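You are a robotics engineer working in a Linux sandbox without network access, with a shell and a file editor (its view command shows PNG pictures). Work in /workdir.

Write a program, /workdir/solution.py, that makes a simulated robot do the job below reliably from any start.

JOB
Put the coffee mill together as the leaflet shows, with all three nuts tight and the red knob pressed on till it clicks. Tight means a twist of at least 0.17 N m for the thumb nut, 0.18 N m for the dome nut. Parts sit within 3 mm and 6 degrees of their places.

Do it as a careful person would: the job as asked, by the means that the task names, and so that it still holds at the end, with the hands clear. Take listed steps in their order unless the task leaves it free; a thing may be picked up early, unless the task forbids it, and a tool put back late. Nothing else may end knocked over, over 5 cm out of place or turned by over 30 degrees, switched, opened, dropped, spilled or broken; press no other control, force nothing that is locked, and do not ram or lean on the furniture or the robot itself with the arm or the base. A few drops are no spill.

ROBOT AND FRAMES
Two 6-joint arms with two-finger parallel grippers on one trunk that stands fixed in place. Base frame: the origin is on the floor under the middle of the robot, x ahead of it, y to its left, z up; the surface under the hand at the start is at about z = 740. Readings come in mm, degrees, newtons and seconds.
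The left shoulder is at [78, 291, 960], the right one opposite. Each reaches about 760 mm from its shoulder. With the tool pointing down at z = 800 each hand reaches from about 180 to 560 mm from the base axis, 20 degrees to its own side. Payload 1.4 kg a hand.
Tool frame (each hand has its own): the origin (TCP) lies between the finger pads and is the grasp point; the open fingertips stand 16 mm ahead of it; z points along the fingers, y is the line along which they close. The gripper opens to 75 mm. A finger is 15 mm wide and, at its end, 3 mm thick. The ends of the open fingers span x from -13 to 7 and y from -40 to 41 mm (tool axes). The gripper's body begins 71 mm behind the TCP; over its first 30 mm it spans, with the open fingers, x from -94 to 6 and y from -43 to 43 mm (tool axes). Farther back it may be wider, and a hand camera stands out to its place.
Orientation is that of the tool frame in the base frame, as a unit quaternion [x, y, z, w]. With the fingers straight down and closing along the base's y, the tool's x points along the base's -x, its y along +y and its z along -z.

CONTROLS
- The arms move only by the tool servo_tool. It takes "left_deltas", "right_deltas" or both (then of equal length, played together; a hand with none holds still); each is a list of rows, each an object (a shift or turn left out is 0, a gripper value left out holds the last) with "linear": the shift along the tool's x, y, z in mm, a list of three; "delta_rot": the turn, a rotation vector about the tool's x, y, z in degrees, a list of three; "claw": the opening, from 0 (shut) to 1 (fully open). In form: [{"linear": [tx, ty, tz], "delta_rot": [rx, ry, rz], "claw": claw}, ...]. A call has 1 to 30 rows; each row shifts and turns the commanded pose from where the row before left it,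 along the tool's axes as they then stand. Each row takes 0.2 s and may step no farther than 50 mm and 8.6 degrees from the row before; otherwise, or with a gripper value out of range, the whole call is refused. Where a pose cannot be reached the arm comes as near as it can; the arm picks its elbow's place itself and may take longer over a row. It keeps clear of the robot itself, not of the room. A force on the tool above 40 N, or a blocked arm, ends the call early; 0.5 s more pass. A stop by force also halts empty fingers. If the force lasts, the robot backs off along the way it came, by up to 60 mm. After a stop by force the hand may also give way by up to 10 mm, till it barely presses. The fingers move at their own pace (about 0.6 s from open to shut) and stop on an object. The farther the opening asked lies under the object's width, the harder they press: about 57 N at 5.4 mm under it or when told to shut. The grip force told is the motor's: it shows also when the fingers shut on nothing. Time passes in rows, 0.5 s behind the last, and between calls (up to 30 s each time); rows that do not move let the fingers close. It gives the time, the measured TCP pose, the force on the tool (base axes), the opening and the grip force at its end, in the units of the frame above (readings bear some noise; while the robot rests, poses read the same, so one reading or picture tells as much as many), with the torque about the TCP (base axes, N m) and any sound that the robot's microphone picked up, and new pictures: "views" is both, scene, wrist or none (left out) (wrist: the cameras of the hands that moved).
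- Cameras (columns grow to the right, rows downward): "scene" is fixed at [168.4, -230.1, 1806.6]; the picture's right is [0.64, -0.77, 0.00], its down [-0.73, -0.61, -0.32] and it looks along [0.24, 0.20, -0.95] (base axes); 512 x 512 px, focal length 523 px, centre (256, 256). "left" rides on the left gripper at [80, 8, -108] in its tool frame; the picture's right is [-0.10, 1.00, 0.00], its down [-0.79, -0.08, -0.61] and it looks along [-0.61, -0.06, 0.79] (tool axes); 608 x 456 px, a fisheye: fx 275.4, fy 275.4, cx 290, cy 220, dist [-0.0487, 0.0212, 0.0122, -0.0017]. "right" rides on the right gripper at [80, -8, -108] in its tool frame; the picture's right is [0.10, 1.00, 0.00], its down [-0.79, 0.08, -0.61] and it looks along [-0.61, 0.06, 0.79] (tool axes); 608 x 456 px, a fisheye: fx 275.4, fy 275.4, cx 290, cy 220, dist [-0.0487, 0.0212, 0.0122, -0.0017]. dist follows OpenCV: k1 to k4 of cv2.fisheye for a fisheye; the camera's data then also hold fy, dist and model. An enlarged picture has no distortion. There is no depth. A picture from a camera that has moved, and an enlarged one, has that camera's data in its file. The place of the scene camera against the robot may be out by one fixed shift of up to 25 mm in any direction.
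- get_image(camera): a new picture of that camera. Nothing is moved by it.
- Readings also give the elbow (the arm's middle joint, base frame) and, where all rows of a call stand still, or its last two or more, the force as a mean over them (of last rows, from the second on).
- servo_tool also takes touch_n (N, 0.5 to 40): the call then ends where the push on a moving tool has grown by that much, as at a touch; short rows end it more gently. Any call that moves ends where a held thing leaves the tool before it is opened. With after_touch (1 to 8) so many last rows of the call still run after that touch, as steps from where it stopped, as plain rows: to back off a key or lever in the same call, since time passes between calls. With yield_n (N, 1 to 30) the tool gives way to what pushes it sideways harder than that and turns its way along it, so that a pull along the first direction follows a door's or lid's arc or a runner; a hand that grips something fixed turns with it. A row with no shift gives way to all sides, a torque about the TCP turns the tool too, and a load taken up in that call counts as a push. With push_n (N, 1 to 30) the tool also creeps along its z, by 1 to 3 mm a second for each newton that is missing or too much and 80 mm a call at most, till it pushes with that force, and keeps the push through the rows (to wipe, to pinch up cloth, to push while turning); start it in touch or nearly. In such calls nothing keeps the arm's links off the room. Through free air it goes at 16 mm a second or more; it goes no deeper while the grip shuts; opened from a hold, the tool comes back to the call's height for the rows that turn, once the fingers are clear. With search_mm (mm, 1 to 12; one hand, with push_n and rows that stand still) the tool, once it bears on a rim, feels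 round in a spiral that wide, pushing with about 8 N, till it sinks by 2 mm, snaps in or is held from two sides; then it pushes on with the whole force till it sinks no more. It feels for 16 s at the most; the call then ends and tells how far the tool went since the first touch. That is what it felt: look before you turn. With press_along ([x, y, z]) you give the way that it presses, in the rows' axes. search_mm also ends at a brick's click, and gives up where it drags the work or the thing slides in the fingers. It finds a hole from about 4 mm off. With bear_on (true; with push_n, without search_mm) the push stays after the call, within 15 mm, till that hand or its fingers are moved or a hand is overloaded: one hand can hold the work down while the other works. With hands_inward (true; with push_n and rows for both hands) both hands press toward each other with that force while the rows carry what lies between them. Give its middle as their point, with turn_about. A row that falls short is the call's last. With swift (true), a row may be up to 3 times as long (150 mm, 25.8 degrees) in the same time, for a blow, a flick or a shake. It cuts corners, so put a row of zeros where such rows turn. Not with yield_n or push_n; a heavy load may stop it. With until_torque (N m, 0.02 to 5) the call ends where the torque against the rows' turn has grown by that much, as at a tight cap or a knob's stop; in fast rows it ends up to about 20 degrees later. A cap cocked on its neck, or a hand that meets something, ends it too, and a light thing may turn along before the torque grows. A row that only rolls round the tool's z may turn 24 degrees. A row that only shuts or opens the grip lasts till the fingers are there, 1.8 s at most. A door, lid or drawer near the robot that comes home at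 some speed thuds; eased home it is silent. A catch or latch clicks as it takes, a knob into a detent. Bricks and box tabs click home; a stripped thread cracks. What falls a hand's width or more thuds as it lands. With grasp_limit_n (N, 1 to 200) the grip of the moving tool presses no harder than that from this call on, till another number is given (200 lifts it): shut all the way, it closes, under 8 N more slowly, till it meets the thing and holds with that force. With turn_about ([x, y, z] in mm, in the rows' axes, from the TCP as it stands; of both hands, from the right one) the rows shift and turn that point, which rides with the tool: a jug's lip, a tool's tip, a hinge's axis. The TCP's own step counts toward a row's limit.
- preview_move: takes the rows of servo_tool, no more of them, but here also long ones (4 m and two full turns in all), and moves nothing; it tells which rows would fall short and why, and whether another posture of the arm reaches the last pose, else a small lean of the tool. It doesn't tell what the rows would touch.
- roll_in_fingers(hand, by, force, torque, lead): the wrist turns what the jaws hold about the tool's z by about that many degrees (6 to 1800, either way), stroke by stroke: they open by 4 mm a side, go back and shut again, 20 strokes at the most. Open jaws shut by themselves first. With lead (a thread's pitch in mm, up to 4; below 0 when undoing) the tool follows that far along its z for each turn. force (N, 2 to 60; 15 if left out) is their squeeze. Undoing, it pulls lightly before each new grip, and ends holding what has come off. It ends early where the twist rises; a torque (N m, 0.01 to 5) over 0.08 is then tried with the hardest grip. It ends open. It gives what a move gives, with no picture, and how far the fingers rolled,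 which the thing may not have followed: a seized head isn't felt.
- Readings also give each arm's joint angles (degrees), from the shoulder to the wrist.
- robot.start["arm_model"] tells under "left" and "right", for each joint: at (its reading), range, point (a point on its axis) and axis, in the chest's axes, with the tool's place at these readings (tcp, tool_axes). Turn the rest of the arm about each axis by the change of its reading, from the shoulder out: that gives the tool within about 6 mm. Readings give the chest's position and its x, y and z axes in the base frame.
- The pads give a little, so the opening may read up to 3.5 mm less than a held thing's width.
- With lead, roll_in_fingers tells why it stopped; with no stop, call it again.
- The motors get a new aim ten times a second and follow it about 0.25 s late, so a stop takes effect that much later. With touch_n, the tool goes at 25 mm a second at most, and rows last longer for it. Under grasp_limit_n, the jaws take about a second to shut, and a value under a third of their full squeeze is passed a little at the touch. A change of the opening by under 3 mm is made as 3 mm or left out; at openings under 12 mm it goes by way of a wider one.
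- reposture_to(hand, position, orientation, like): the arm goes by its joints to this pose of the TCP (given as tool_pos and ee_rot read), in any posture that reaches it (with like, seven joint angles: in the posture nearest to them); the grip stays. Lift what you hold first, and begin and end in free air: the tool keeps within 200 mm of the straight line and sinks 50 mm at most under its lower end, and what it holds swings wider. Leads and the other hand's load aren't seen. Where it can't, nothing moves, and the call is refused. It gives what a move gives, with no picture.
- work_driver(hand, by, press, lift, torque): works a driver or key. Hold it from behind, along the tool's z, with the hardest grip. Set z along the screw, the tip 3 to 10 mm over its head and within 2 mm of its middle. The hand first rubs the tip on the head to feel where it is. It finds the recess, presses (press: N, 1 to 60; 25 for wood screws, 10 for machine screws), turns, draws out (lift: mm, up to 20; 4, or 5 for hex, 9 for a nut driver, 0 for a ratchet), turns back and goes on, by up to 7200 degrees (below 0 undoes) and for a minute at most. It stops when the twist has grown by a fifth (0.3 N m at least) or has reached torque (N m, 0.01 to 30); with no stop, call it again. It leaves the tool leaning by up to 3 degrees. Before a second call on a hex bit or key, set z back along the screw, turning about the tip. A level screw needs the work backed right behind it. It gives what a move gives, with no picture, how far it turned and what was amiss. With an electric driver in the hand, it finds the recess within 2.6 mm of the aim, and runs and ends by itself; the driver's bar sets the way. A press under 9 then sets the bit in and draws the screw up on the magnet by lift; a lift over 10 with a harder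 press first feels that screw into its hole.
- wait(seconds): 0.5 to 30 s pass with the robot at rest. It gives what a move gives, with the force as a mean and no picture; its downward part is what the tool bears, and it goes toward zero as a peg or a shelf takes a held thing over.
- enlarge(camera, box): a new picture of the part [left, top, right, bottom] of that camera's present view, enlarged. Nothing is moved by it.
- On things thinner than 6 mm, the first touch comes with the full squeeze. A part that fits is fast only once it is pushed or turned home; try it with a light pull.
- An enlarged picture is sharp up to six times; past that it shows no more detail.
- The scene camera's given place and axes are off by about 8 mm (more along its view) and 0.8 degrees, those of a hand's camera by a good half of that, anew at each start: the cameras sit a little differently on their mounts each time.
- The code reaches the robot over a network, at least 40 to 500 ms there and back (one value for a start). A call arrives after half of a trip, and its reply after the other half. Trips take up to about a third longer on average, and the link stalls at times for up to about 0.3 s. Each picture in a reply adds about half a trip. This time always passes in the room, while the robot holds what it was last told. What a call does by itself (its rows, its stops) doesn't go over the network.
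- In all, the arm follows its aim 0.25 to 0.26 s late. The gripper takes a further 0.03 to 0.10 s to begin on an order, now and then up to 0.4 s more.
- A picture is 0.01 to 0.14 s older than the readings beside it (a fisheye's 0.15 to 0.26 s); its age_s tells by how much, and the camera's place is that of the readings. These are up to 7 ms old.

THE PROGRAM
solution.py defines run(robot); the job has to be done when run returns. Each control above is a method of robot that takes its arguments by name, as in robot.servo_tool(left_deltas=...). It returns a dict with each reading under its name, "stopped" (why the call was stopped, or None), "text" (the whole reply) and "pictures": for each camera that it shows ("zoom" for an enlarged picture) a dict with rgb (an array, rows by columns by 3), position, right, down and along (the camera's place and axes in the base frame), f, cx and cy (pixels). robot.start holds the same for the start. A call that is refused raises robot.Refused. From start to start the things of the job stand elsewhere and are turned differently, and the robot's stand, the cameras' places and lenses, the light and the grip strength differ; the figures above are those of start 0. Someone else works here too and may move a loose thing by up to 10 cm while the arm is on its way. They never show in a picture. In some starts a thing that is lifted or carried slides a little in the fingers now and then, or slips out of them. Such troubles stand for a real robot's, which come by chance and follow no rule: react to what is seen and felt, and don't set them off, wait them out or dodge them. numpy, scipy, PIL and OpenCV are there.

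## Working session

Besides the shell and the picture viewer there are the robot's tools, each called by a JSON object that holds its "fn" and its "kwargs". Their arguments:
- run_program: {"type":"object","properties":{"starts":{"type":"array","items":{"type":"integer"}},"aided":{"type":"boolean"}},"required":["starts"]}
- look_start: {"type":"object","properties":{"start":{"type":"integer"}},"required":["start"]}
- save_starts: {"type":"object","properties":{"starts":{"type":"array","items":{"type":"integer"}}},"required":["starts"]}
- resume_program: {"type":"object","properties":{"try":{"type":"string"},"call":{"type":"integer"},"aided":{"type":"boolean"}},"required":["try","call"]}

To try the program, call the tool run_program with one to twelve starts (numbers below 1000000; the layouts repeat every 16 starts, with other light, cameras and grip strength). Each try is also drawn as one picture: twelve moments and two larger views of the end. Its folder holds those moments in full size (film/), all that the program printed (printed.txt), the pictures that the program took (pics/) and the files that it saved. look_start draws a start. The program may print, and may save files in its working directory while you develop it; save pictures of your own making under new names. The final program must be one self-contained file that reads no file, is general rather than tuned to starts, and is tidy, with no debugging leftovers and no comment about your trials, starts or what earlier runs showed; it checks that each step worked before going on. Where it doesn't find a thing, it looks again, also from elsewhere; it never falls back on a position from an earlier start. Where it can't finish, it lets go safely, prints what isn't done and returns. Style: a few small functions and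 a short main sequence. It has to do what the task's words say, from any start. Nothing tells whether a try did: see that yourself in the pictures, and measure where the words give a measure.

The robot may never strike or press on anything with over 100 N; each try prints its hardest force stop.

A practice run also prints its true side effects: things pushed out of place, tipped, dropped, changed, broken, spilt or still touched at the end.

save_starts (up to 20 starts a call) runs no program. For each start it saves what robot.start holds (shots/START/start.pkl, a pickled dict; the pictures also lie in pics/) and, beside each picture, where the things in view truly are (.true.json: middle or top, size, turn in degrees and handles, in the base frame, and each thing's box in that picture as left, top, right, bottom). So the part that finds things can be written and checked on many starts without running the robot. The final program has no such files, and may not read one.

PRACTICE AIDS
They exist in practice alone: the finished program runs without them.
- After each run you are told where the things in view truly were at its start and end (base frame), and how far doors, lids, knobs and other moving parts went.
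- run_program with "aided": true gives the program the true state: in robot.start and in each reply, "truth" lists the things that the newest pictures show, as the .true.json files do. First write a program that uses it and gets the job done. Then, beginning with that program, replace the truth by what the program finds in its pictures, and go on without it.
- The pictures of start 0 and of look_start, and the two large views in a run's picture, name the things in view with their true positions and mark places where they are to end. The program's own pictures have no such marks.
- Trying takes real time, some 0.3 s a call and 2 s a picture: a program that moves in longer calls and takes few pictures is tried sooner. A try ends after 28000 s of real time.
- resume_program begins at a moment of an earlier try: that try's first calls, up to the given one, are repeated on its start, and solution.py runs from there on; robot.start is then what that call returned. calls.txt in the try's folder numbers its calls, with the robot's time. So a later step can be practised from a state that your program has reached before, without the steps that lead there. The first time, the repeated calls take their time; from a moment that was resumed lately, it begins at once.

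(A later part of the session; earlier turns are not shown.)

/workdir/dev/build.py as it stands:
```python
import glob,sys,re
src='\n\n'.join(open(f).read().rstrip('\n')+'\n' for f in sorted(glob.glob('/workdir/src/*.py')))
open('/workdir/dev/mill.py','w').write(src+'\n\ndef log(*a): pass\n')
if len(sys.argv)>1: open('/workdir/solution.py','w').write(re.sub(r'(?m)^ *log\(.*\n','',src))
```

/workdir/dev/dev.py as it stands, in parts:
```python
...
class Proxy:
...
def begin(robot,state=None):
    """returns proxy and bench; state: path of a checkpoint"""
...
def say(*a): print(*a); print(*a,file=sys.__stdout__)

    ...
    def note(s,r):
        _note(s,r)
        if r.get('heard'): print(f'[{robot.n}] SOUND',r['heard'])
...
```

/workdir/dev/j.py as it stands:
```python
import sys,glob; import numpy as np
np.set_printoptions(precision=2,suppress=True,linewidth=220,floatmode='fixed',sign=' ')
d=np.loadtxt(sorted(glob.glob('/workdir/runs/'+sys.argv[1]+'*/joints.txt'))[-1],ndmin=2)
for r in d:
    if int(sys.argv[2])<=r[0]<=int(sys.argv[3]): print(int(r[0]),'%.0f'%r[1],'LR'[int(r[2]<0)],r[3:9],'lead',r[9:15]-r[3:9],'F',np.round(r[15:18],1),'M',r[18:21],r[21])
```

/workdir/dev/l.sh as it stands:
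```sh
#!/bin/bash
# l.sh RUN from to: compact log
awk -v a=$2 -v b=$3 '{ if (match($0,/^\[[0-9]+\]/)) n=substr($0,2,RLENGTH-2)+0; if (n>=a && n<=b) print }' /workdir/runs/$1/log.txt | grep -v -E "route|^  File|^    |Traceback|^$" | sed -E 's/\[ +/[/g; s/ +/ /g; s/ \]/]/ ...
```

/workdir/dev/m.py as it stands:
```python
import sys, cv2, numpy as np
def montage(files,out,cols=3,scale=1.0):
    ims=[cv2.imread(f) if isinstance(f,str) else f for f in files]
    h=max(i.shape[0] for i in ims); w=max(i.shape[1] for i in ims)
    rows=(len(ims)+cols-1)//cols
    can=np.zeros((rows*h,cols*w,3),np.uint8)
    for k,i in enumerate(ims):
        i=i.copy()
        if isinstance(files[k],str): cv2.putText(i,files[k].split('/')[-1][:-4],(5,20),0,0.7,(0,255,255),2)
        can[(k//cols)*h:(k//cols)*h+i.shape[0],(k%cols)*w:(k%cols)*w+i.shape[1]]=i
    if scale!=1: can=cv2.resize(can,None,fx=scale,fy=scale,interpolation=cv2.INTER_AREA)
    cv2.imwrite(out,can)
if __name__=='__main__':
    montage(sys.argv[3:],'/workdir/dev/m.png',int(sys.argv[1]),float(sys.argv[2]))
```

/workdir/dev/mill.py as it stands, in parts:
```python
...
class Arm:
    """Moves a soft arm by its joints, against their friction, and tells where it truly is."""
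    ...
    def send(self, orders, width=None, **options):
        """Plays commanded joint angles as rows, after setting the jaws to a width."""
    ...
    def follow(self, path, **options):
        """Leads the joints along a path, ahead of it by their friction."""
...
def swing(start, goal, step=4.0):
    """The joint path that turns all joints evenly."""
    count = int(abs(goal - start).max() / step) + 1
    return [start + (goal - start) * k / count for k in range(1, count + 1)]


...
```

```bash
cd /workdir/dev; R=/workdir/runs; python m.py 3 0.7 $R/036_start46/v/{018,019,022,024}.jpg $R/036_start22/v/{017,018}.jpg; W=170 ./l.sh 036_start46 141 165 | head; python j.py 036_start46 106 117 | cut -c1-170; python j.py 036_start22 114 120 | cut -c1-170
```

```text
[148] case case #23 0.94 d[0.7 -0 -0.4 0.1 -0.3 0.1] at [304.2 -40.7 739.6] lean 0.4
[148] stand [304.2 -40.73] 173.08 True []
[148] fetch drawer left 0.0
[153] locate drawer #24 0.92 d[0.4 5.3 2.3 0.3 -0.2 0.4] at [229.8 244.5 740.4] lean 0.3
[159] locate drawer #25 0.91 d[0.2 -0.2 0 0.2 -0 0.1] at [229.6 244.2 740.3] lean 0.2
[162] shut drawer 7.5 [0.16 0.39 0.18 -0.46 0.03 0.01]
[164] refit drawer #26 0.93 d[-0 -0.5 -0.1 -0.2 -0 0.2] at [225.9 245.8 760.1] lean 0.8
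107 298 L [  2.62  -1.40 145.76  39.63  -0.74  66.65] lead [-0.04 -0.39 -0.30  0.11 -0.09  0.05] F [-0.90 -0.30 -1.00] M [ 0.03 -0.03  0.02] 22.2
108 299 L [  2.54  -2.43 145.68  39.47  -0.62  66.58] lead [ 0.08  0.26  0.08 -0.00 -0.16  0.09] F [-1.90 -1.50 -0.20] M [ 0.00 -0.02  0.05] 22.2
109 301 L [  3.19   3.60 147.64  34.54  -1.53  66.18] lead [-0.57  2.48  1.60 -6.42  0.70  0.47] F [-4.80  4.70 23.80] M [ 0.23 -0.52  0.14] 21.8
111 303 L [  3.19   4.46 147.22  34.88  -1.59  66.08] lead [-0.70  2.80  2.14 -7.99  0.90  0.44] F [-4.50  3.90 27.90] M [ 0.29 -0.57  0.21] 21.8
112 304 L [  2.74   6.15 145.00  37.14  -1.21  66.09] lead [-0.62  3.19  2.22 -7.83  0.79  0.28] F [-1.20  5.50 27.80] M [ 0.25 -0.54  0.16] 21.8
113 306 L [  2.50   8.49 142.75  39.34  -1.00  65.87] lead [-0.72  3.05  2.24 -7.63  0.93  0.30] F [-2.40  4.40 26.10] M [ 0.26 -0.53  0.14] 21.8
114 307 L [  2.33  10.74 140.38  41.70  -0.84  65.24] lead [-0.82  3.00  2.37 -7.61  1.06  0.72] F [  0.70   5.20  25.00] M [ 0.21 -0.54  0.15] 21.8
115 308 L [  1.77  13.18 137.92  44.19  -0.41  65.30] lead [-0.38  2.95  2.46 -7.61  0.83  0.41] F [-0.40  3.10 25.40] M [ 0.27 -0.54  0.11] 21.8
116 309 L [  1.73  15.70 135.48  46.77  -0.28  65.19] lead [-0.56  2.88  2.44 -7.58  1.04  0.40] F [  2.50   4.20  23.70] M [ 0.22 -0.58  0.11] 21.8
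117 310 L [  1.50  18.40 132.97  49.43  -0.10  64.82] lead [-0.59  2.61  2.51 -7.67  1.13  0.57] F [  4.70   4.70  22.80] M [ 0.21 -0.53  0.02] 21.8
115 295 L [  6.72  -4.47 147.71  34.36  -1.59 106.15] lead [ 0.15  0.88 -0.20 -0.28 -0.20  0.09] F [-1.60 -1.20  2.20] M [ 0.04  0.07 -0.01] 21.8
116 297 L [  7.61   0.93 149.77  29.27  -2.76 105.23] lead [-0.71  3.77  1.65 -7.41  0.97  0.99] F [-9.60  5.90 31.20] M [ 0.31 -0.12  0.08] 21.1
118 298 L [  7.68   0.40 149.35  30.06  -2.91 105.27] lead [-1.05  6.03  2.42 -9.83  1.37  1.03] F [-1.60  1.60  9.30] M [ 0.20 -0.02  0.04] 21.6
119 299 L [  7.82   0.26 149.27  30.27  -3.07 105.03] lead [-0.14  0.14  0.08 -0.21  0.16  0.23] F [-1.00  0.50  3.40] M [ 0.13 -0.05  0.05] 21.6
120 300 L [  7.89   0.30 149.22  30.36  -3.16 104.95] lead [-0.21  0.10  0.13 -0.30  0.25  0.31] F [ 0.20 -0.10  1.80] M [ 0.09 -0.03  0.04] 21.6
```

View /workdir/dev/m.png

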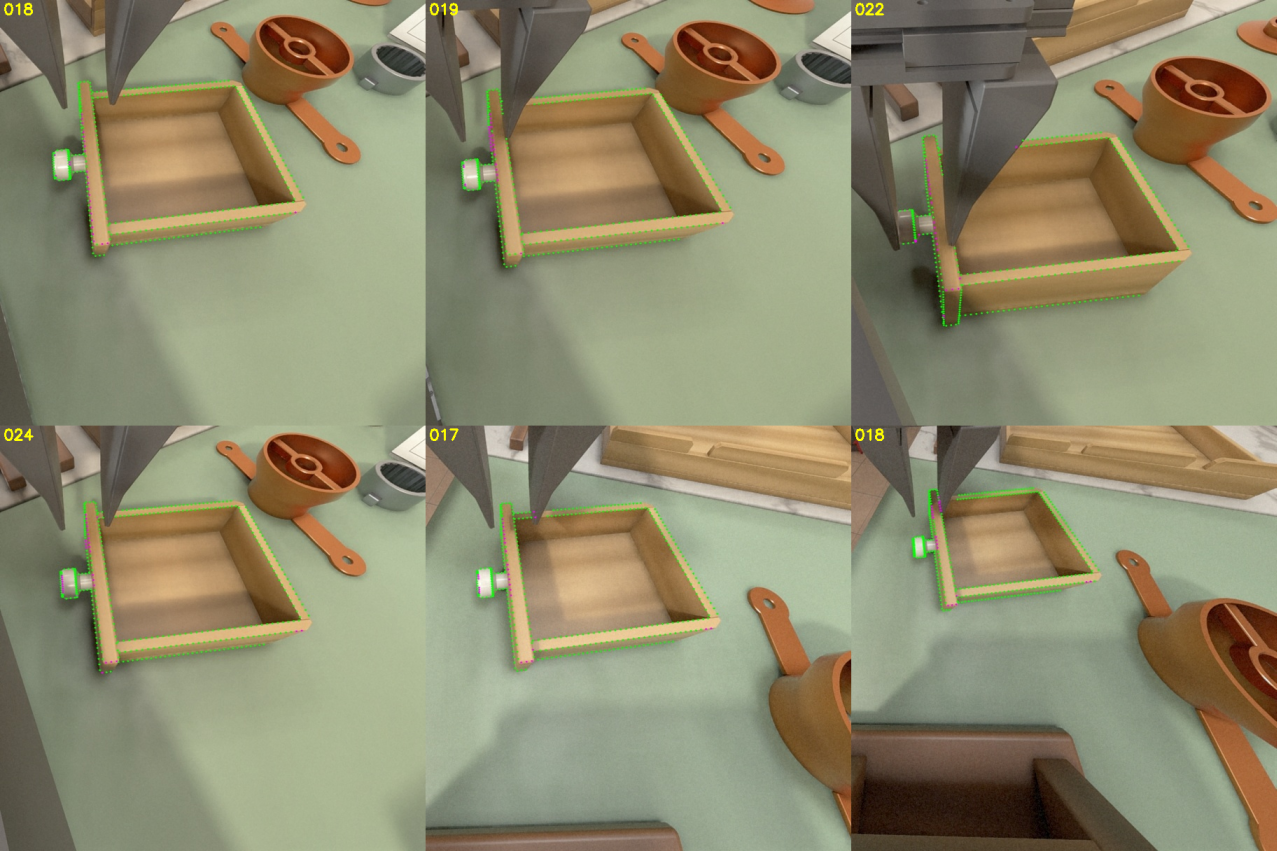

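```bash
cd /workdir; python dev/build.py; cat > solution.py <<'E'
import sys; sys.path.insert(0,'/workdir/dev')
from dev import *
def run(robot):
    robot,_=begin(robot)
    a=Arm(robot,'left'); a.follow(swing(a.joints,np.array([10,10,110,45,0,0.])))
    for j in (0,1,2,3,4,5):
        out=[]
        for step,n in ((3.5,4),(-3.5,4),(1,6),(-1,6)):
            o=a.order.copy(); d=np.eye(6)[j]
            a.send([o+d*step*k for k in range(1,n+1)]); e0=(a.order-a.joints)[j]
            a.note(robot.wait(seconds=.5)); e1=(a.order-a.joints)[j]
            out.append(f'{step}: {e0:.2f} {e1:.2f}')
        say(j,' | '.join(out))
    # stop in mid-motion by a small touch threshold
    for rows in (1,2,3):
        pass
E
```

```text
(no output)
```

{"fn": "run_program", "kwargs": {"starts": [46]}}

```text
start 46: the program ran to its end; ended at 68 s after 49 calls; force stops 0; side effects: none; picture: runs/037_start46/film.png
truly, at the start (base frame, mm): mill case middle [375.0, 30.0, 796.0], turned 161.0 degrees; grounds drawer middle [267.0, 231.0, 763.0], turned -113.0 degrees; burr spindle middle [243.0, -154.0, 797.0], turned -36.0 degrees; ring burr middle [493.0, 202.0, 751.0], turned 179.0 degrees; copper hopper middle [405.0, 244.0, 763.0], turned -97.0 degrees; bearing bush middle [496.0, 62.0, 754.0], turned -177.0 degrees; hopper lid middle [607.0, 291.0, 747.0], turned -99.0 degrees; notched collar middle [497.0, -25.0, 744.0], turned 176.0 degrees; mill crank middle [195.0, 15.0, 753.0], turned 81.0 degrees; thumb nut middle [304.0, -247.0, 747.0], turned 82.0 degrees; thumb nut middle [385.0, -249.0, 747.0], turned -13.0 degrees; dome nut middle [595.0, -268.0, 749.0], turned -135.0 degrees; crank knob middle [496.0, -234.0, 753.0], turned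 -116.0 degrees; dark bar middle [252.0, 485.0, 748.0], turned -90.0 degrees; dark bar middle [202.0, 485.0, 748.0], turned -90.0 degrees; linen tray middle [435.0, 480.0, 763.0], turned -90.0 degrees
truly, at the end (base frame, mm): mill case middle [375.0, 30.0, 796.0], turned 161.0 degrees; grounds drawer middle [267.0, 231.0, 763.0], turned -113.0 degrees; burr spindle middle [243.0, -154.0, 797.0], turned -36.0 degrees; ring burr middle [493.0, 202.0, 751.0], turned 179.0 degrees; copper hopper middle [435.0, 194.0, 763.0], turned -98.0 degrees; bearing bush middle [496.0, 62.0, 754.0], turned -177.0 degrees; hopper lid middle [607.0, 291.0, 747.0], turned -99.0 degrees; notched collar middle [497.0, -25.0, 744.0], turned 176.0 degrees; mill crank middle [195.0, 15.0, 753.0], turned 81.0 degrees; thumb nut middle [304.0, -247.0, 747.0], turned 82.0 degrees; thumb nut middle [385.0, -249.0, 747.0], turned -13.0 degrees; dome nut middle [595.0, -268.0, 749.0], turned -135.0 degrees; crank knob middle [496.0, -234.0, 753.0], turned -116.0 degrees; linen tray middle [435.0, 480.0, 763.0], turned -90.0 degrees; dark bar middle [252.0, 485.0, 748.0], turned -90.0 degrees; dark bar middle [202.0, 485.0, 748.0], turned -90.0 degrees
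0 3.5: 0.22 0.16 | -3.5: -0.48 -0.36 | 1: 0.41 0.40 | -1: -0.36 -0.29
1 3.5: 0.83 0.81 | -3.5: -1.03 -0.93 | 1: 0.86 0.88 | -1: -1.09 -1.09
2 3.5: 1.12 1.03 | -3.5: -0.39 -0.20 | 1: 1.17 1.16 | -1: -1.01 -0.89
3 3.5: 1.01 0.17 | -3.5: -1.88 -1.15 | 1: 0.57 0.30 | -1: -1.30 -1.23
4 3.5: 1.83 0.90 | -3.5: -1.57 -0.65 | 1: 1.18 0.60 | -1: -1.00 -0.77
5 3.5: 1.74 0.60 | -3.5: -1.72 -0.86 | 1: 1.02 0.61 | -1: -0.88 -0.79
```

```bash
cd /workdir/dev; W=150 ./l.sh 036_start35 668 760 | grep -v -E "refit mill|base spindle"; python j.py 036_start35 686 691 | cut -c1-110; W=150 ./l.sh 036_start35 1020 1050;  python j.py 036_start35 1026 1030 | cut -c1-110
```

```text
[671] refit lid #184 0.87 d[0.1 -0 -0 -0.2 -0.8 0] at [386.5 -154.4 905.2] lean 2.7
[671] miss [-1.72 3.53 14.08 0.76 -1.12 -1.01]
[681] slipped lid #187 0.86 d[0.4 -0.1 0.1 -0.3 -4.8 -0] at [384.2 -157.6 906.5] lean 4.5
[681] refit lid #188 0.86 d[0.4 -0.1 0.1 -0.3 -4.8 -0] at [384.2 -157.6 906.5] lean 4.5
[681] miss [-2.78 0.54 14.23 -1.26 -4.87 2.39]
[690] refit lid #191 0.88 d[-0.1 -0 0.1 0.1 -0.1 0] at [385.9 -161 909.3] lean 5.1
[690] miss [-0.62 0.26 16.26 -1.57 -5.46 3.04]
Held up: the left arm can't reach there.
[690] !! the left arm can't reach there <assemble mount enter lower move follow>
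[694] carry lid left 34.29 25.68 [292.5 0 739.8] 0.0
[697] refit lid #192 0.91 d[-0.3 -0 0.2 0.1 -0 0] at [288.3 3.1 762] lean 1.2
[704] locate lid #193 0.93 d[-1.2 0.2 -0.8 0.1 0.1 0] at [292.3 1.2 739] lean 0.2
[706] case case #194 0.87 d[0.2 -3.7 2.7 0.3 0.1 -0] at [385.8 -156.5 742.7] lean 0.3
[706] fetch lid right 0.0
[712] locate lid #195 0.87 d[-0.3 -0.3 0.5 -0 -0.6 -1.6] at [291.9 1.3 739.5] lean 0.5
[715] locate lid #196 0.87 d[-0.3 0.2 0 0.1 0 0.8] at [292 1.6 739.5] lean 0.5
[719] shut lid 28.8 [0.22 -0.09 -1.1 0.06 0.5 -0.33]
[721] refit lid #197 0.82 d[-0.1 -0 -0.6 0 0.1 0] at [290.5 -0.4 754.8] lean 0.7
[723] refit lid #200 0.88 d[0 -0.1 0.2 -0.2 -0.1 -0] at [385.8 -158 942.6] lean 1.1
[723] miss [-4.73 3.5 53.81 0.55 -0.6 0.21]
[729] refit lid #203 0.86 d[0.1 -0.1 0.3 -0.2 0.1 -0] at [381.5 -154.6 905.9] lean 2.2
[729] miss [0.93 -1.14 16.75 -0.02 0.34 2.18]
[732] refit lid #206 0.86 d[-0 -0 0 -0 -0.1 -0] at [382.9 -156 905.6] lean 2.2
[732] miss [-0.57 1.67 17.03 -0.08 0.33 1.63]
[734] refit lid #209 0.86 d[0 0 0 -0.1 0.1 0] at [382 -154.4 906.1] lean 2.7
[734] miss [0.12 0.18 17.37 -0.81 0.25 2.24]
[735] lower 7 [-1.34 -0.59 7.12 0.28 -0.03 -0.01]
[736] lower -2 [-1.97 -0.57 -0.52 0.15 0.51 0.01]
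[740] mounted lid #212 0.39 d[1.5 0.7 -0.9 -1.3 -1.3 -0] at [382.5 -154.7 887.2] lean 2.7 [-0.33 -0.01 -1.44 -1.17 -0.75 0.01]
Held up: the lid is not on the mill.
[740] !! the lid is not on the mill <assemble mount leave see>
[747] case case #213 0.88 d[0.8 0.5 -0.4 -0.3 -0.2 0] at [383.3 -152.5 739.6] lean 0.4
[749] mounted lid #216 0.86 d[1.7 -0.7 -0.3 0.6 -1.8 3.1] at [383 -151.7 887.7] lean 0.6 [-0.25 -0.75 -0.88 0.35 -1.45 0.01]
== checkpoint 8 749
== done lid clock None
[749] fetch collar right 0.0
[753] locate collar #217 0.85 d[-1 0.1 -0 -0.2 -0.1 -1] at [566 -174.2 740.1] lean 0.3
[759] locate collar #218 0.86 d[0.6 -1.6 0.7 -0.1 -0.1 -0.6] at [566.6 -175.8 740.8] lean 0.4
686 1426 L [-53.12  54.69  37.62  65.32   2.80   0.43] lead [ 0.05  0.06 -1.09  0.09  0.12  0.18] F [-1.10  1.
687 1427 L [-53.10  55.16  36.64  65.86   2.71   0.80] lead [ 0.06 -0.55  0.04 -0.58  0.13  0.03] F [-1.50  2.
688 1428 L [-53.12  55.23  36.52  65.83   2.82   1.05] lead [ 0.09 -0.14 -0.42  0.00 -0.07 -0.07] F [-1.40  2.
689 1429 L [-53.15  55.85  35.20  66.57   2.88   0.81] lead [ 0.12 -0.70  0.79 -0.78 -0.02 -0.07] F [-3.40  4.
691 1431 L [-53.18  55.63  35.69  66.31   2.89   0.84] lead [ 0.15 -0.48  0.31 -0.51 -0.04 -0.10] F [-2.80  4.
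[1020] SOUND snap
[1020] press 18 [-6.08 -0.13 -1.64 -0.03 1.24 0.03] [-1.3, -0.9, 15.3] 1
[1023] refit mill #319 0.81 d[-1.4 -2 0.2 -0 0.3 0.3] at [384 -149.1 739.6] lean 0.5
[1023] base crank #320 0.57 d[-0.1 -1.3 0.2 0 -0 -2.6] at [382.8 -150.3 911.5] lean 0.5 [0.14 0.51 -0.04 0 0 -0] -2.445102984023671
[1023] mounted knob #321 0.67 d[-0.3 -1.2 -4.1 1 0.4 -0] at [316.5 -199 916.3] lean 1.7 [-0.23 -0.43 -2.72 1.42 -0.6 -0.2]
== checkpoint 12 1023
== done knob clock None
[1025] refit mill #322 0.74 d[2.7 5 0.3 -0.2 -0.4 -0.8] at [384.4 -154.8 739.9] lean 0.1
[1025] base crank #323 0.71 d[-0.3 -0.5 0.1 -0 -0 -0] at [384.6 -155.1 912] lean 0.1 [-0.15 -0.01 0.09 0 -0.01 0] -2.4562894827712705
[1025] crank -2.46 2.46
[1029] refit mill #324 0.76 d[-2.6 -3.6 -1.9 0.1 0.5 0.5] at [384.8 -150.1 738] lean 0.5
[1029] base crank #325 0.69 d[-80.5 4.2 -0.2 0 -0 174.8] at [383.6 -151.6 909.9] lean 0.5 [-0.16 -0.49 -0.1 -0 -0 -0] 172.31378526399226
Held up: the right arm can't reach there.
[1029] !! the right arm can't reach there <last_touches turn_crank fork move follow>
[1036] case case #326 0.86 d[2.2 1.8 -0.1 -0.6 0.1 -0.2] at [383.9 -152.3 739.9] lean 0.6
[1038] refit mill #327 0.77 d[-0.3 -0.4 -0.2 0.5 0.1 0.3] at [384.3 -152.2 739.7] lean 0.3
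[1038] base crank #328 0.65 d[-80.7 -2.9 -0 0 0 -175] at [383.9 -152.9 911.6] lean 0.3 [-0.03 -0.09 -0.12 -0.01 0 0] -2.696444968170066
[1038] crank -2.7 2.7
[1042] refit mill #329 0.87 d[-0.3 0.6 -0.5 0.1 0.2 -0] at [385.1 -152.4 739.2] lean 0.5
[1042] base crank #330 0.70 d[0.1 0.1 0.1 0 -0 -0.1] at [384.2 -153.5 911.2] lean 0.5 [0.04 0.13 -0.04 -0 -0 -0] -2.829585490045862
1026 2098 R [26.74  2.03 86.71 76.10 -0.03 -1.55] lead [-0.03 -0.31 -0.32  0.62 -0.32 -0.14] F [ 1.60  1.30  0
1027 2101 R [ 24.59  -9.52 109.54  60.18  -6.42 -17.41] lead [-0.13  0.35  0.12  0.03  0.33 -0.06] F [ 0.70 -0
1028 2102 R [ 24.54  -9.51 109.51  60.20  -6.42 -17.47] lead [-0.07  0.35  0.15  0.01  0.33  0.00] F [ 0.20  0
1030 2105 L [20.03 -5.44 94.67 79.95  0.59  0.52] lead [ 0.08  0.32 -0.50  0.06 -0.53 -0.49] F [ 1.80  0.30  0
```

```bash
cd /workdir/dev; W=120 ./l.sh 036_start46 830 1075 | grep -v -E "refit mill|base spindle|base crank|refit dome" | cut -c1-110
```

```text
[835] shut dome nut 24.2 [0.28 -0.15 -0.51 -0.57 -0.09 0.08]
[840] miss [1.95 2.16 15.16 -0.71 0.4 -0.35]
[856] ends [20 -215]
[860] miss [0.31 0.61 12.04 0.3 0.57 -1.52]
[861] lower 3.7 [-0.34 0.67 6.79 0.19 0.05 -0.37]
[863] started [-0.79 -0.78 6.11 0.22 -0.56 125.58]
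[866] nut dome nut #238 0.91 d[-0.4 1 -0.2 -0 0 -0] at [302.3 -41.4 929.7] lean 0.3 [0.21 0.36 5.95 -0.01 0.02
[867] stroke 0.08 25.3 [1.22 -1.75 -2.33 -0.32 0.56 -1.16]
[869] stroke 0.05 25.3 [1.94 -1.69 -1.97 -0.42 0.48 -0.91]
[871] stroke 0.1 25.1 [2.14 -2.2 -2.11 -0.41 0.48 -1.07]
[873] stroke 0.08 25.3 [1.95 -1.89 -3.08 -0.51 0.54 -1.07]
[876] nut dome nut #241 0.89 d[0.8 0.4 -2.8 -0 0 -0] at [302.2 -40.8 926.7] lean 0.5 [0.31 0.39 3.17 -0.01 0.0
[877] stroke 0.08 25.3 [1.28 -1.31 -2.41 -0.06 0.71 -1.06]
[879] stroke 0.07 25.3 [1.55 -0.78 -1.95 -0.26 0.43 -1.06]
[881] stroke 0.09 25.3 [1.86 -1.29 -2.1 -0.19 0.52 -1.06]
[883] stroke 0.07 25.3 [1.24 -1.08 -1.85 -0.26 0.43 -1.15]
[886] nut dome nut #244 0.84 d[0.5 0.2 -3.4 -0 0 -0] at [302.6 -42.3 923.5] lean 0.5 [0.3 0.26 -0.21 -0.01 0.0
[887] stroke 0.14 24.9 [2.07 -1.5 -1.17 -0.05 0.18 -1.6]
[889] stroke 0.07 23.5 [-1.49 4.92 0.49 1.71 1.05 -0.59]
[891] stroke 0.07 23.3 [-1.27 5.42 -0.12 1.62 1.11 -0.75]
[893] stroke 0.07 23.1 [-1.28 5.61 0.29 1.71 1.05 -0.68]
[896] nut dome nut #247 0.58 d[-0.1 -1.2 -2.6 -0 0 0] at [302.7 -44.4 921.2] lean 0.4 [0.34 -0.35 -2.64 -0.01 
[898] nut dome nut #250 0.54 d[-0 -0 -1.8 -0 -0 0] at [302.5 -43.1 921.9] lean 0.3 [0.14 -0.21 -1.77 -0.01 -0 
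Held up: the dome nut was missed by the fingers.
[908] !! the dome nut was missed by the fingers <assemble screw_dome_nut finish tighten>
[918] case case #251 0.87 d[2 -1.9 -0.7 0.2 0.2 0.6] at [302 -41.8 739.3] lean 0.3
[920] mounted dome nut #254 0.94 d[-0.1 0.4 0.4 0.3 -0.8 -0] at [301.5 -42.4 922.9] lean 0.8 [-0.35 -0.19 0.4 
[922] steadying (np.float64(0.8069072691798904), np.float64(-80.61775613862586)) -56.62
[924] crank -56.74 -23.88
[947] crank -81.07 0.45
[951] mounted dome nut #265 0.91 d[-1.3 0 0.6 -0.3 -1.4 -0] at [300.4 -41.9 924.8] lean 1.4 [-0.52 0.32 1 -0.3
[955] mounted dome nut #268 0.85 d[0.7 0.7 -0.7 0.2 1.1 -0] at [301.8 -43.2 923.6] lean 0.2 [-0.46 0.3 0.36 -0
[967] ends [225 -10]
[970] nut dome nut #275 0.53 d[-0.1 0.2 2.1 0.1 0.3 0] at [299.8 -41.2 925.5] lean 0.5 [-0.13 0.56 2.46 0 0.02
[972] slipped off 27.5 23.3
[975] nut dome nut #278 0.51 d[0.7 0.1 -3.6 0 -0 -0] at [300.8 -42.3 922.1] lean 0.4 [-0.01 0.21 -1.15 0 -0 -0
[980] firm 0.28 24.6 [0.95 -1.16 -0.6 0.15 -0.6 -1.64]
[981] firm 0.17 24.2 [1.04 -0.81 -0.3 -0.02 -0.11 -1.41]
[982] firm 0.19 24.2 [1.08 -2.47 -0.33 0.09 -0.23 -1.72]
[983] firm 0.25 24.2 [1.38 -2.24 -0.17 0.08 0.19 -2.12]
[984] firm 0.06 24.2 [-0.08 -0.81 -0.49 -0.11 0.2 -0.43]
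[985] firm 0.06 24.2 [-0.21 -1.37 -0.55 -0.09 0.1 -0.4]
[986] firm 0.02 24.2 [-0.23 -1.91 -0.48 -0.13 0.2 -0.39]
[987] firm 0.05 24.2 [-0.55 -0.29 -0.33 -0.48 0.4 -0.42]
[988] firm 0.04 24.2 [-0.17 -0.63 -0.36 -0.31 0.33 -0.22]
[989] firm 0.02 24.2 [0.15 -0.23 -0.74 -0.28 0.38 -0.36]
[990] firm 0.04 24.2 [-0.77 0.21 -0.6 -0.28 0.27 -0.31]
[991] firm 0.04 24.2 [-0.29 0.28 -0.51 -0.33 0.48 -0.14]
[992] firm 0.06 24.2 [-0.56 0.48 -0.57 -0.19 0.23 -0.18]
[993] firm 0.05 24.2 [0.29 0.46 -0.74 -0.25 0.55 -0.1]
[994] firm 0.02 24.2 [-0.56 1.2 -0.54 -0.04 0.27 -0.24]
[995] firm 0.08 24.2 [-1.34 2.33 -0.37 -0.25 0.31 0.08]
[998] nut dome nut #281 0.85 d[-0.4 0.4 1.6 0 -0 -0] at [300.9 -41 925.5] lean 0.6 [-0.35 0.36 1.65 0.02 -0.03
[1002] firm 0.02 24.6 [-1.55 -0.27 -1.2 0.04 0.16 -0.1]
[1003] firm 0.04 24.6 [-0.8 -0.65 -1.26 -0.07 0.23 -0.33]
[1004] firm 0.04 24.6 [-0.01 -1.12 -0.91 -0.09 0.23 -0.34]
[1005] firm 0.03 24.6 [0.01 -0.5 -1.25 -0.2 0.25 -0.58]
[1006] firm 0.06 24.6 [-0.09 -0.63 -1.13 -0.15 0.28 -0.46]
[1007] firm 0.05 24.6 [-0.7 -0.35 -1.1 -0.11 0.27 -0.51]
[1008] firm 0.08 24.6 [-0.3 -0.79 -1.49 -0.03 0.16 -0.4]
[1009] firm 0.08 24.4 [-0.88 -0.11 -1.27 -0.33 0.31 -0.63]
[1010] firm 0.02 24.4 [0.08 -0.13 -1.13 -0.1 0.57 -0.17]
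[1011] firm 0.04 24.4 [0.39 0.61 -1.43 -0.27 0.61 -0.31]
[1012] firm 0.07 24.4 [-0.05 0.78 -1.49 -0.35 0.61 -0.24]
[1013] firm 0.04 24.4 [0.06 1.28 -1.7 -0.27 0.45 -0.19]
[1014] firm 0.05 24.4 [0.26 1.21 -1.56 -0.24 0.35 -0.25]
[1015] firm 0.1 24.4 [1.41 1.17 -1.73 -0.34 0.45 -0.27]
[1016] firm 0.02 24.4 [0.83 2.18 -1.61 -0.29 0.36 0.06]
[1017] firm 0.0 24.4 [-0.14 2.67 -1.86 -0.14 0.24 0.32]
[1020] nut dome nut #284 0.89 d[0.3 0 -0.8 -0 0 -0] at [302.9 -42.5 924.5] lean 0.4 [0.28 0.03 0.81 -0.03 0 -0
[1025] firm 0.04 24.4 [-1.4 0.8 0.19 0.28 0.38 -0]
[1026] firm 0.02 24.4 [-0.33 0.74 0.23 0.46 0.19 -0.46]
[1027] firm 0.0 24.4 [0.53 1.3 0.26 0.28 0.12 -0.34]
[1028] firm 0.07 24.4 [1.08 0.97 0.21 0.43 -0.05 -0.36]
[1029] firm 0.06 24.4 [0.8 0.88 0.1 0.37 -0.11 -0.32]
[1030] firm 0.09 24.4 [1.53 0.79 -0.02 0.47 -0.32 -0.29]
[1031] firm 0.02 24.4 [2.22 0.74 0.14 0.47 -0.39 -0.24]
[1032] firm 0.13 24.4 [2.14 0.62 0.23 0.28 -0.39 -1.19]
[1033] firm 0.41 24.4 [4.27 0.72 0.23 0.1 -0.33 -2.92]
[1034] firm 0.64 24.4 [5.63 0.54 0.03 0.01 -0.26 -4.6]
[1035] firm 0.21 24.4 [2.88 0.18 0.12 -0.33 -0.02 -1.51]
[1038] nut dome nut #287 0.88 d[0.2 -0.6 -1.6 0 0 0] at [302.2 -41.5 922.8] lean 0.3 [0.18 -0.62 -0.75 0.01 0 
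== checkpoint 11 1042
== done dome nut clock 2141.9
[1045] crank -64.86 64.86
[1064] crank 0.88 -0.88
[1064] carry knob right 8.0 8.0 [252.71 101.48 749.49] 77.93
[1069] locate knob #294 0.87 d[-2.8 0.3 -3 -0.1 -2.4 -0.5] at [494.6 -250.7 748.7] lean 77.8
[1073] locate knob #295 0.76 d[0.8 0.6 2.1 0 0.9 0.2] at [495 -248.8 749.7] lean 77.8
```

```bash
cd /workdir; ls; wc -l src/*.py; cat solution.py | head -30; cat dev/dev.py; cat dev/build.py
```

```text
dev
pics
runs
shots
solution.py
src
src_030
src_034
src_036
src_bak1
start0
   162 src/a_geometry.py
   281 src/b_vision.py
    99 src/c_parts.py
   212 src/d_arm.py
    60 src/e_calibration.py
   181 src/f_world.py
    75 src/g_survey.py
   210 src/h_finding.py
   317 src/i_handling.py
   210 src/j_fitting.py
   165 src/k_screwing.py
   187 src/l_case.py
   177 src/m_crank.py
   134 src/z_main.py
  2470 total
import sys; sys.path.insert(0,'/workdir/dev')
from dev import *
def run(robot):
    robot,_=begin(robot)
    a=Arm(robot,'left'); a.follow(swing(a.joints,np.array([10,10,110,45,0,0.])))
    for j in (0,1,2,3,4,5):
        out=[]
        for step,n in ((3.5,4),(-3.5,4),(1,6),(-1,6)):
            o=a.order.copy(); d=np.eye(6)[j]
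            a.send([o+d*step*k for k in range(1,n+1)]); e0=(a.order-a.joints)[j]
            a.note(robot.wait(seconds=.5)); e1=(a.order-a.joints)[j]
            out.append(f'{step}: {e0:.2f} {e1:.2f}')
        say(j,' | '.join(out))
    # stop in mid-motion by a small touch threshold
    for rows in (1,2,3):
        pass
"""development harness: counts calls, logs views, saves states"""
import sys,os,pickle,time,subprocess
os.environ['OMP_NUM_THREADS']=os.environ['OPENBLAS_NUM_THREADS']='1'
sys.path.insert(0,'/workdir/dev')
if 'runs' not in os.getcwd(): subprocess.run([sys.executable,'/workdir/dev/build.py'])
import mill
from mill import *
cv2.setNumThreads(1)
np.set_printoptions(precision=2,suppress=True,linewidth=220)
class Proxy:
    def __init__(s,robot): s.robot=robot; s.start=robot.start; s.n=0; s.Refused=robot.Refused; s.truth={}; s.see(robot.start)
    def see(s,r):
        for t in r.get('truth') or []: s.truth.setdefault(t['name'],{})[0 if t['name']!='thumb nut' else tuple(t['centre'])]=t
    def __getattr__(s,k):
        if k.startswith('__') or k=='robot': raise AttributeError(k)
        def f(**kw):
            r=getattr(s.robot,k)(**kw); s.n+=1; s.see(r); s.last=r; return r
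        return f
    def __getstate__(s): return dict(n=s.n,truth=s.truth,start=None)
    def __setstate__(s,d): s.__dict__.update(d)
def _vstate(s):
    d=dict(s.__dict__); d['rgb']=cv2.imencode('.png',d['rgb'])[1]; d.pop('vivid'); d['grains']={}; d['copies']={}; return d
def _vset(s,d):
    View.__init__(s,dict(rgb=cv2.imdecode(d.pop('rgb'),1),f=0,cx=0,cy=0),None); s.__dict__.update(d)
View.__getstate__=_vstate; View.__setstate__=_vset
def save(name,obj): pickle.dump(obj,open(name+'.pkl','wb'))
def load(path): return pickle.load(open(path,'rb'))
def draw(v,shape,T,others=(),im=None):
    if im is None: im=(255*(v.rgb[:,:,::-1]/255.)**.7).astype(np.uint8).copy()
    P,u,n=v.edges(shape,T,others)
    if len(u):
        e,w=v.match(u,n,2)
        for p,ee,ww in zip(u,e,w): cv2.circle(im,tuple((p*16).astype(int)),12,(0,255,0) if abs(ee)<1.5 and ww>.3 else(255,0,255),-1,cv2.LINE_AA,4)
    return im
def plain(v): return (255*(v.rgb[::-1,::-1,::-1]/255.)**.7).astype(np.uint8).copy()
NAMES={'case':'mill case','drawer':'grounds drawer','spindle':'burr spindle','ring burr':'ring burr','hopper':'copper hopper','bush':'bearing bush','lid':'hopper lid','collar':'notched collar','crank':'mill crank','thumb nut':'thumb nut','dome nut':'dome nut','knob':'crank knob'}
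def true_pose(name,t): return on_mat(*t['centre'][:2],t['yaw'])@shift(*{'drawer':(0,-39),'crank':(-41,0)}.get(name,(0,0)))
def _tstate(s):
    d=dict(s.__dict__)
    if s.kind in SHAPES: d['shape']=None
    return d
def _tset(s,d):
    s.__dict__.update(dict(seat=None,astray=False)|d)
    if s.shape is None: s.shape=SHAPES[s.kind]
Thing.__getstate__=_tstate; Thing.__setstate__=_tset
ROBOT=[None]; COUNT=[0]
def _log(tag,*a):
    n=ROBOT[0].n if ROBOT[0] else 0
    if tag=='joints':
        r=a[0].reply; sd=a[0].side
        if ROBOT[0]: open('joints.txt','a').write(' '.join('%.3f'%x for x in [n,r.get('clock',0),SIDES[sd],*a[0].joints,*a[0].order,*r[sd+'_contact_force'],*r[sd+'_ft_torque'],a[0].width])+'\n')
    elif tag=='done':
        if ROBOT[0]: mark(str(sum(t.fitted for t in a[1].things)),a[1]); print('== done',a[0],'clock',ROBOT[0].last.get('clock'))
    elif tag=='mishap':
        tb=traceback.extract_tb(a[0].__traceback__); say(f'[{n}] !!',a[0],'<'+' '.join(f.name for f in tb[2:])+'>')
        if not isinstance(a[0],Failed): print(traceback.format_exc())
    elif len(a)>1 and isinstance(a[1],View):
        part,v,T,found,others=a[:5]; COUNT[0]+=1
        d=untwist(inv(part.pose@frame(part.shape.middle()))@T@frame(part.shape.middle()))
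        print(f'[{n}] {tag} {part.kind} #{COUNT[0]} found {found:.2f} moved {np.round(d,1)} at {np.round(T[:3,3],1)} lean {lean(T):.1f}',*a[5:])
        if ROBOT[0]:
            os.makedirs('v',exist_ok=True); cv2.imwrite(f'v/{COUNT[0]:03d}.jpg',draw(v,part.shape,T,others)[::-1,::-1])
    else: print(f'[{n}] {tag}',*[np.round(x,2) if isinstance(x,(float,np.ndarray)) else x for x in a])
mill.log=log=_log
def begin(robot,state=None):
    """returns proxy and bench; state: path of a checkpoint"""
    robot=Proxy(robot); ROBOT[0]=robot; sys.stdout=open('log.txt','a',buffering=1)
    if state is None: return robot,None
    robot.n,b=load('/workdir/runs/'+state+'.pkl')
    for a in b.arms: a.robot=robot; a.__dict__.update(dict(haven=None,bound_for=None,shunned=[],clicks=0)|a.__dict__); a.reply=robot.start
    b.__dict__.setdefault('last_seen',b.case.middle()); b.mishaps=0
    for t in b.named('trunk'): t.shape=TRUNK
    return robot,b
def mark(name,b): save(name,(ROBOT[0].n,b)); print('== checkpoint',name,ROBOT[0].n)
def peek(name,arm,place=None,radius=0):
    v=arm.look(place,radius); os.makedirs('v',exist_ok=True); cv2.imwrite(f'v/{name}.jpg',plain(v)); return v
def _astate(s):
    d=dict(s.__dict__); d['reply']=None; d['lens']={k:(v if k!='rgb' else np.zeros((456,608,3),np.uint8)[:456]) for k,v in d['lens'].items()}; return d
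Arm.__getstate__=_astate
import traceback
def attempt(f,*a,**k):
    try: f(*a,**k); return True
    except Exception as e: print('!!',traceback.format_exc()); say('!!',ROBOT[0].n,repr(e)); return False
def brief(r,side): return {k:v for k,v in r.items() if k not in('text','pictures','truth') and not k.startswith(('chest','left' if side=='right' else 'right')) and 'elbow' not in k}
START=int(os.getcwd().split('start')[-1]) if 'start' in os.getcwd() else -1
def say(*a): print(*a); print(*a,file=sys.__stdout__)

def full(robot):
    robot,_=begin(robot); _s=mill.survey; first=[1]
    def survey(b,*a):
        _s(b,*a)
        if first: first.pop(); mark('0',b); missing(b) and say('missing',missing(b))
    mill.survey=survey
    _note=Arm.note
    def note(s,r):
        _note(s,r)
        if r.get('heard'): print(f'[{robot.n}] SOUND',r['heard'])
    Arm.note=note
    attempt(mill.run,robot); say(open('log.txt').read().strip().split('\n')[-1][:100] if 0 else [l for l in open('log.txt') if l.startswith(('Stopped','The mill'))],'cpu',round(time.process_time()))
import glob,sys,re
src='\n\n'.join(open(f).read().rstrip('\n')+'\n' for f in sorted(glob.glob('/workdir/src/*.py')))
open('/workdir/dev/mill.py','w').write(src+'\n\ndef log(*a): pass\n')
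if len(sys.argv)>1: open('/workdir/solution.py','w').write(re.sub(r'(?m)^ *log\(.*\n','',src))
```

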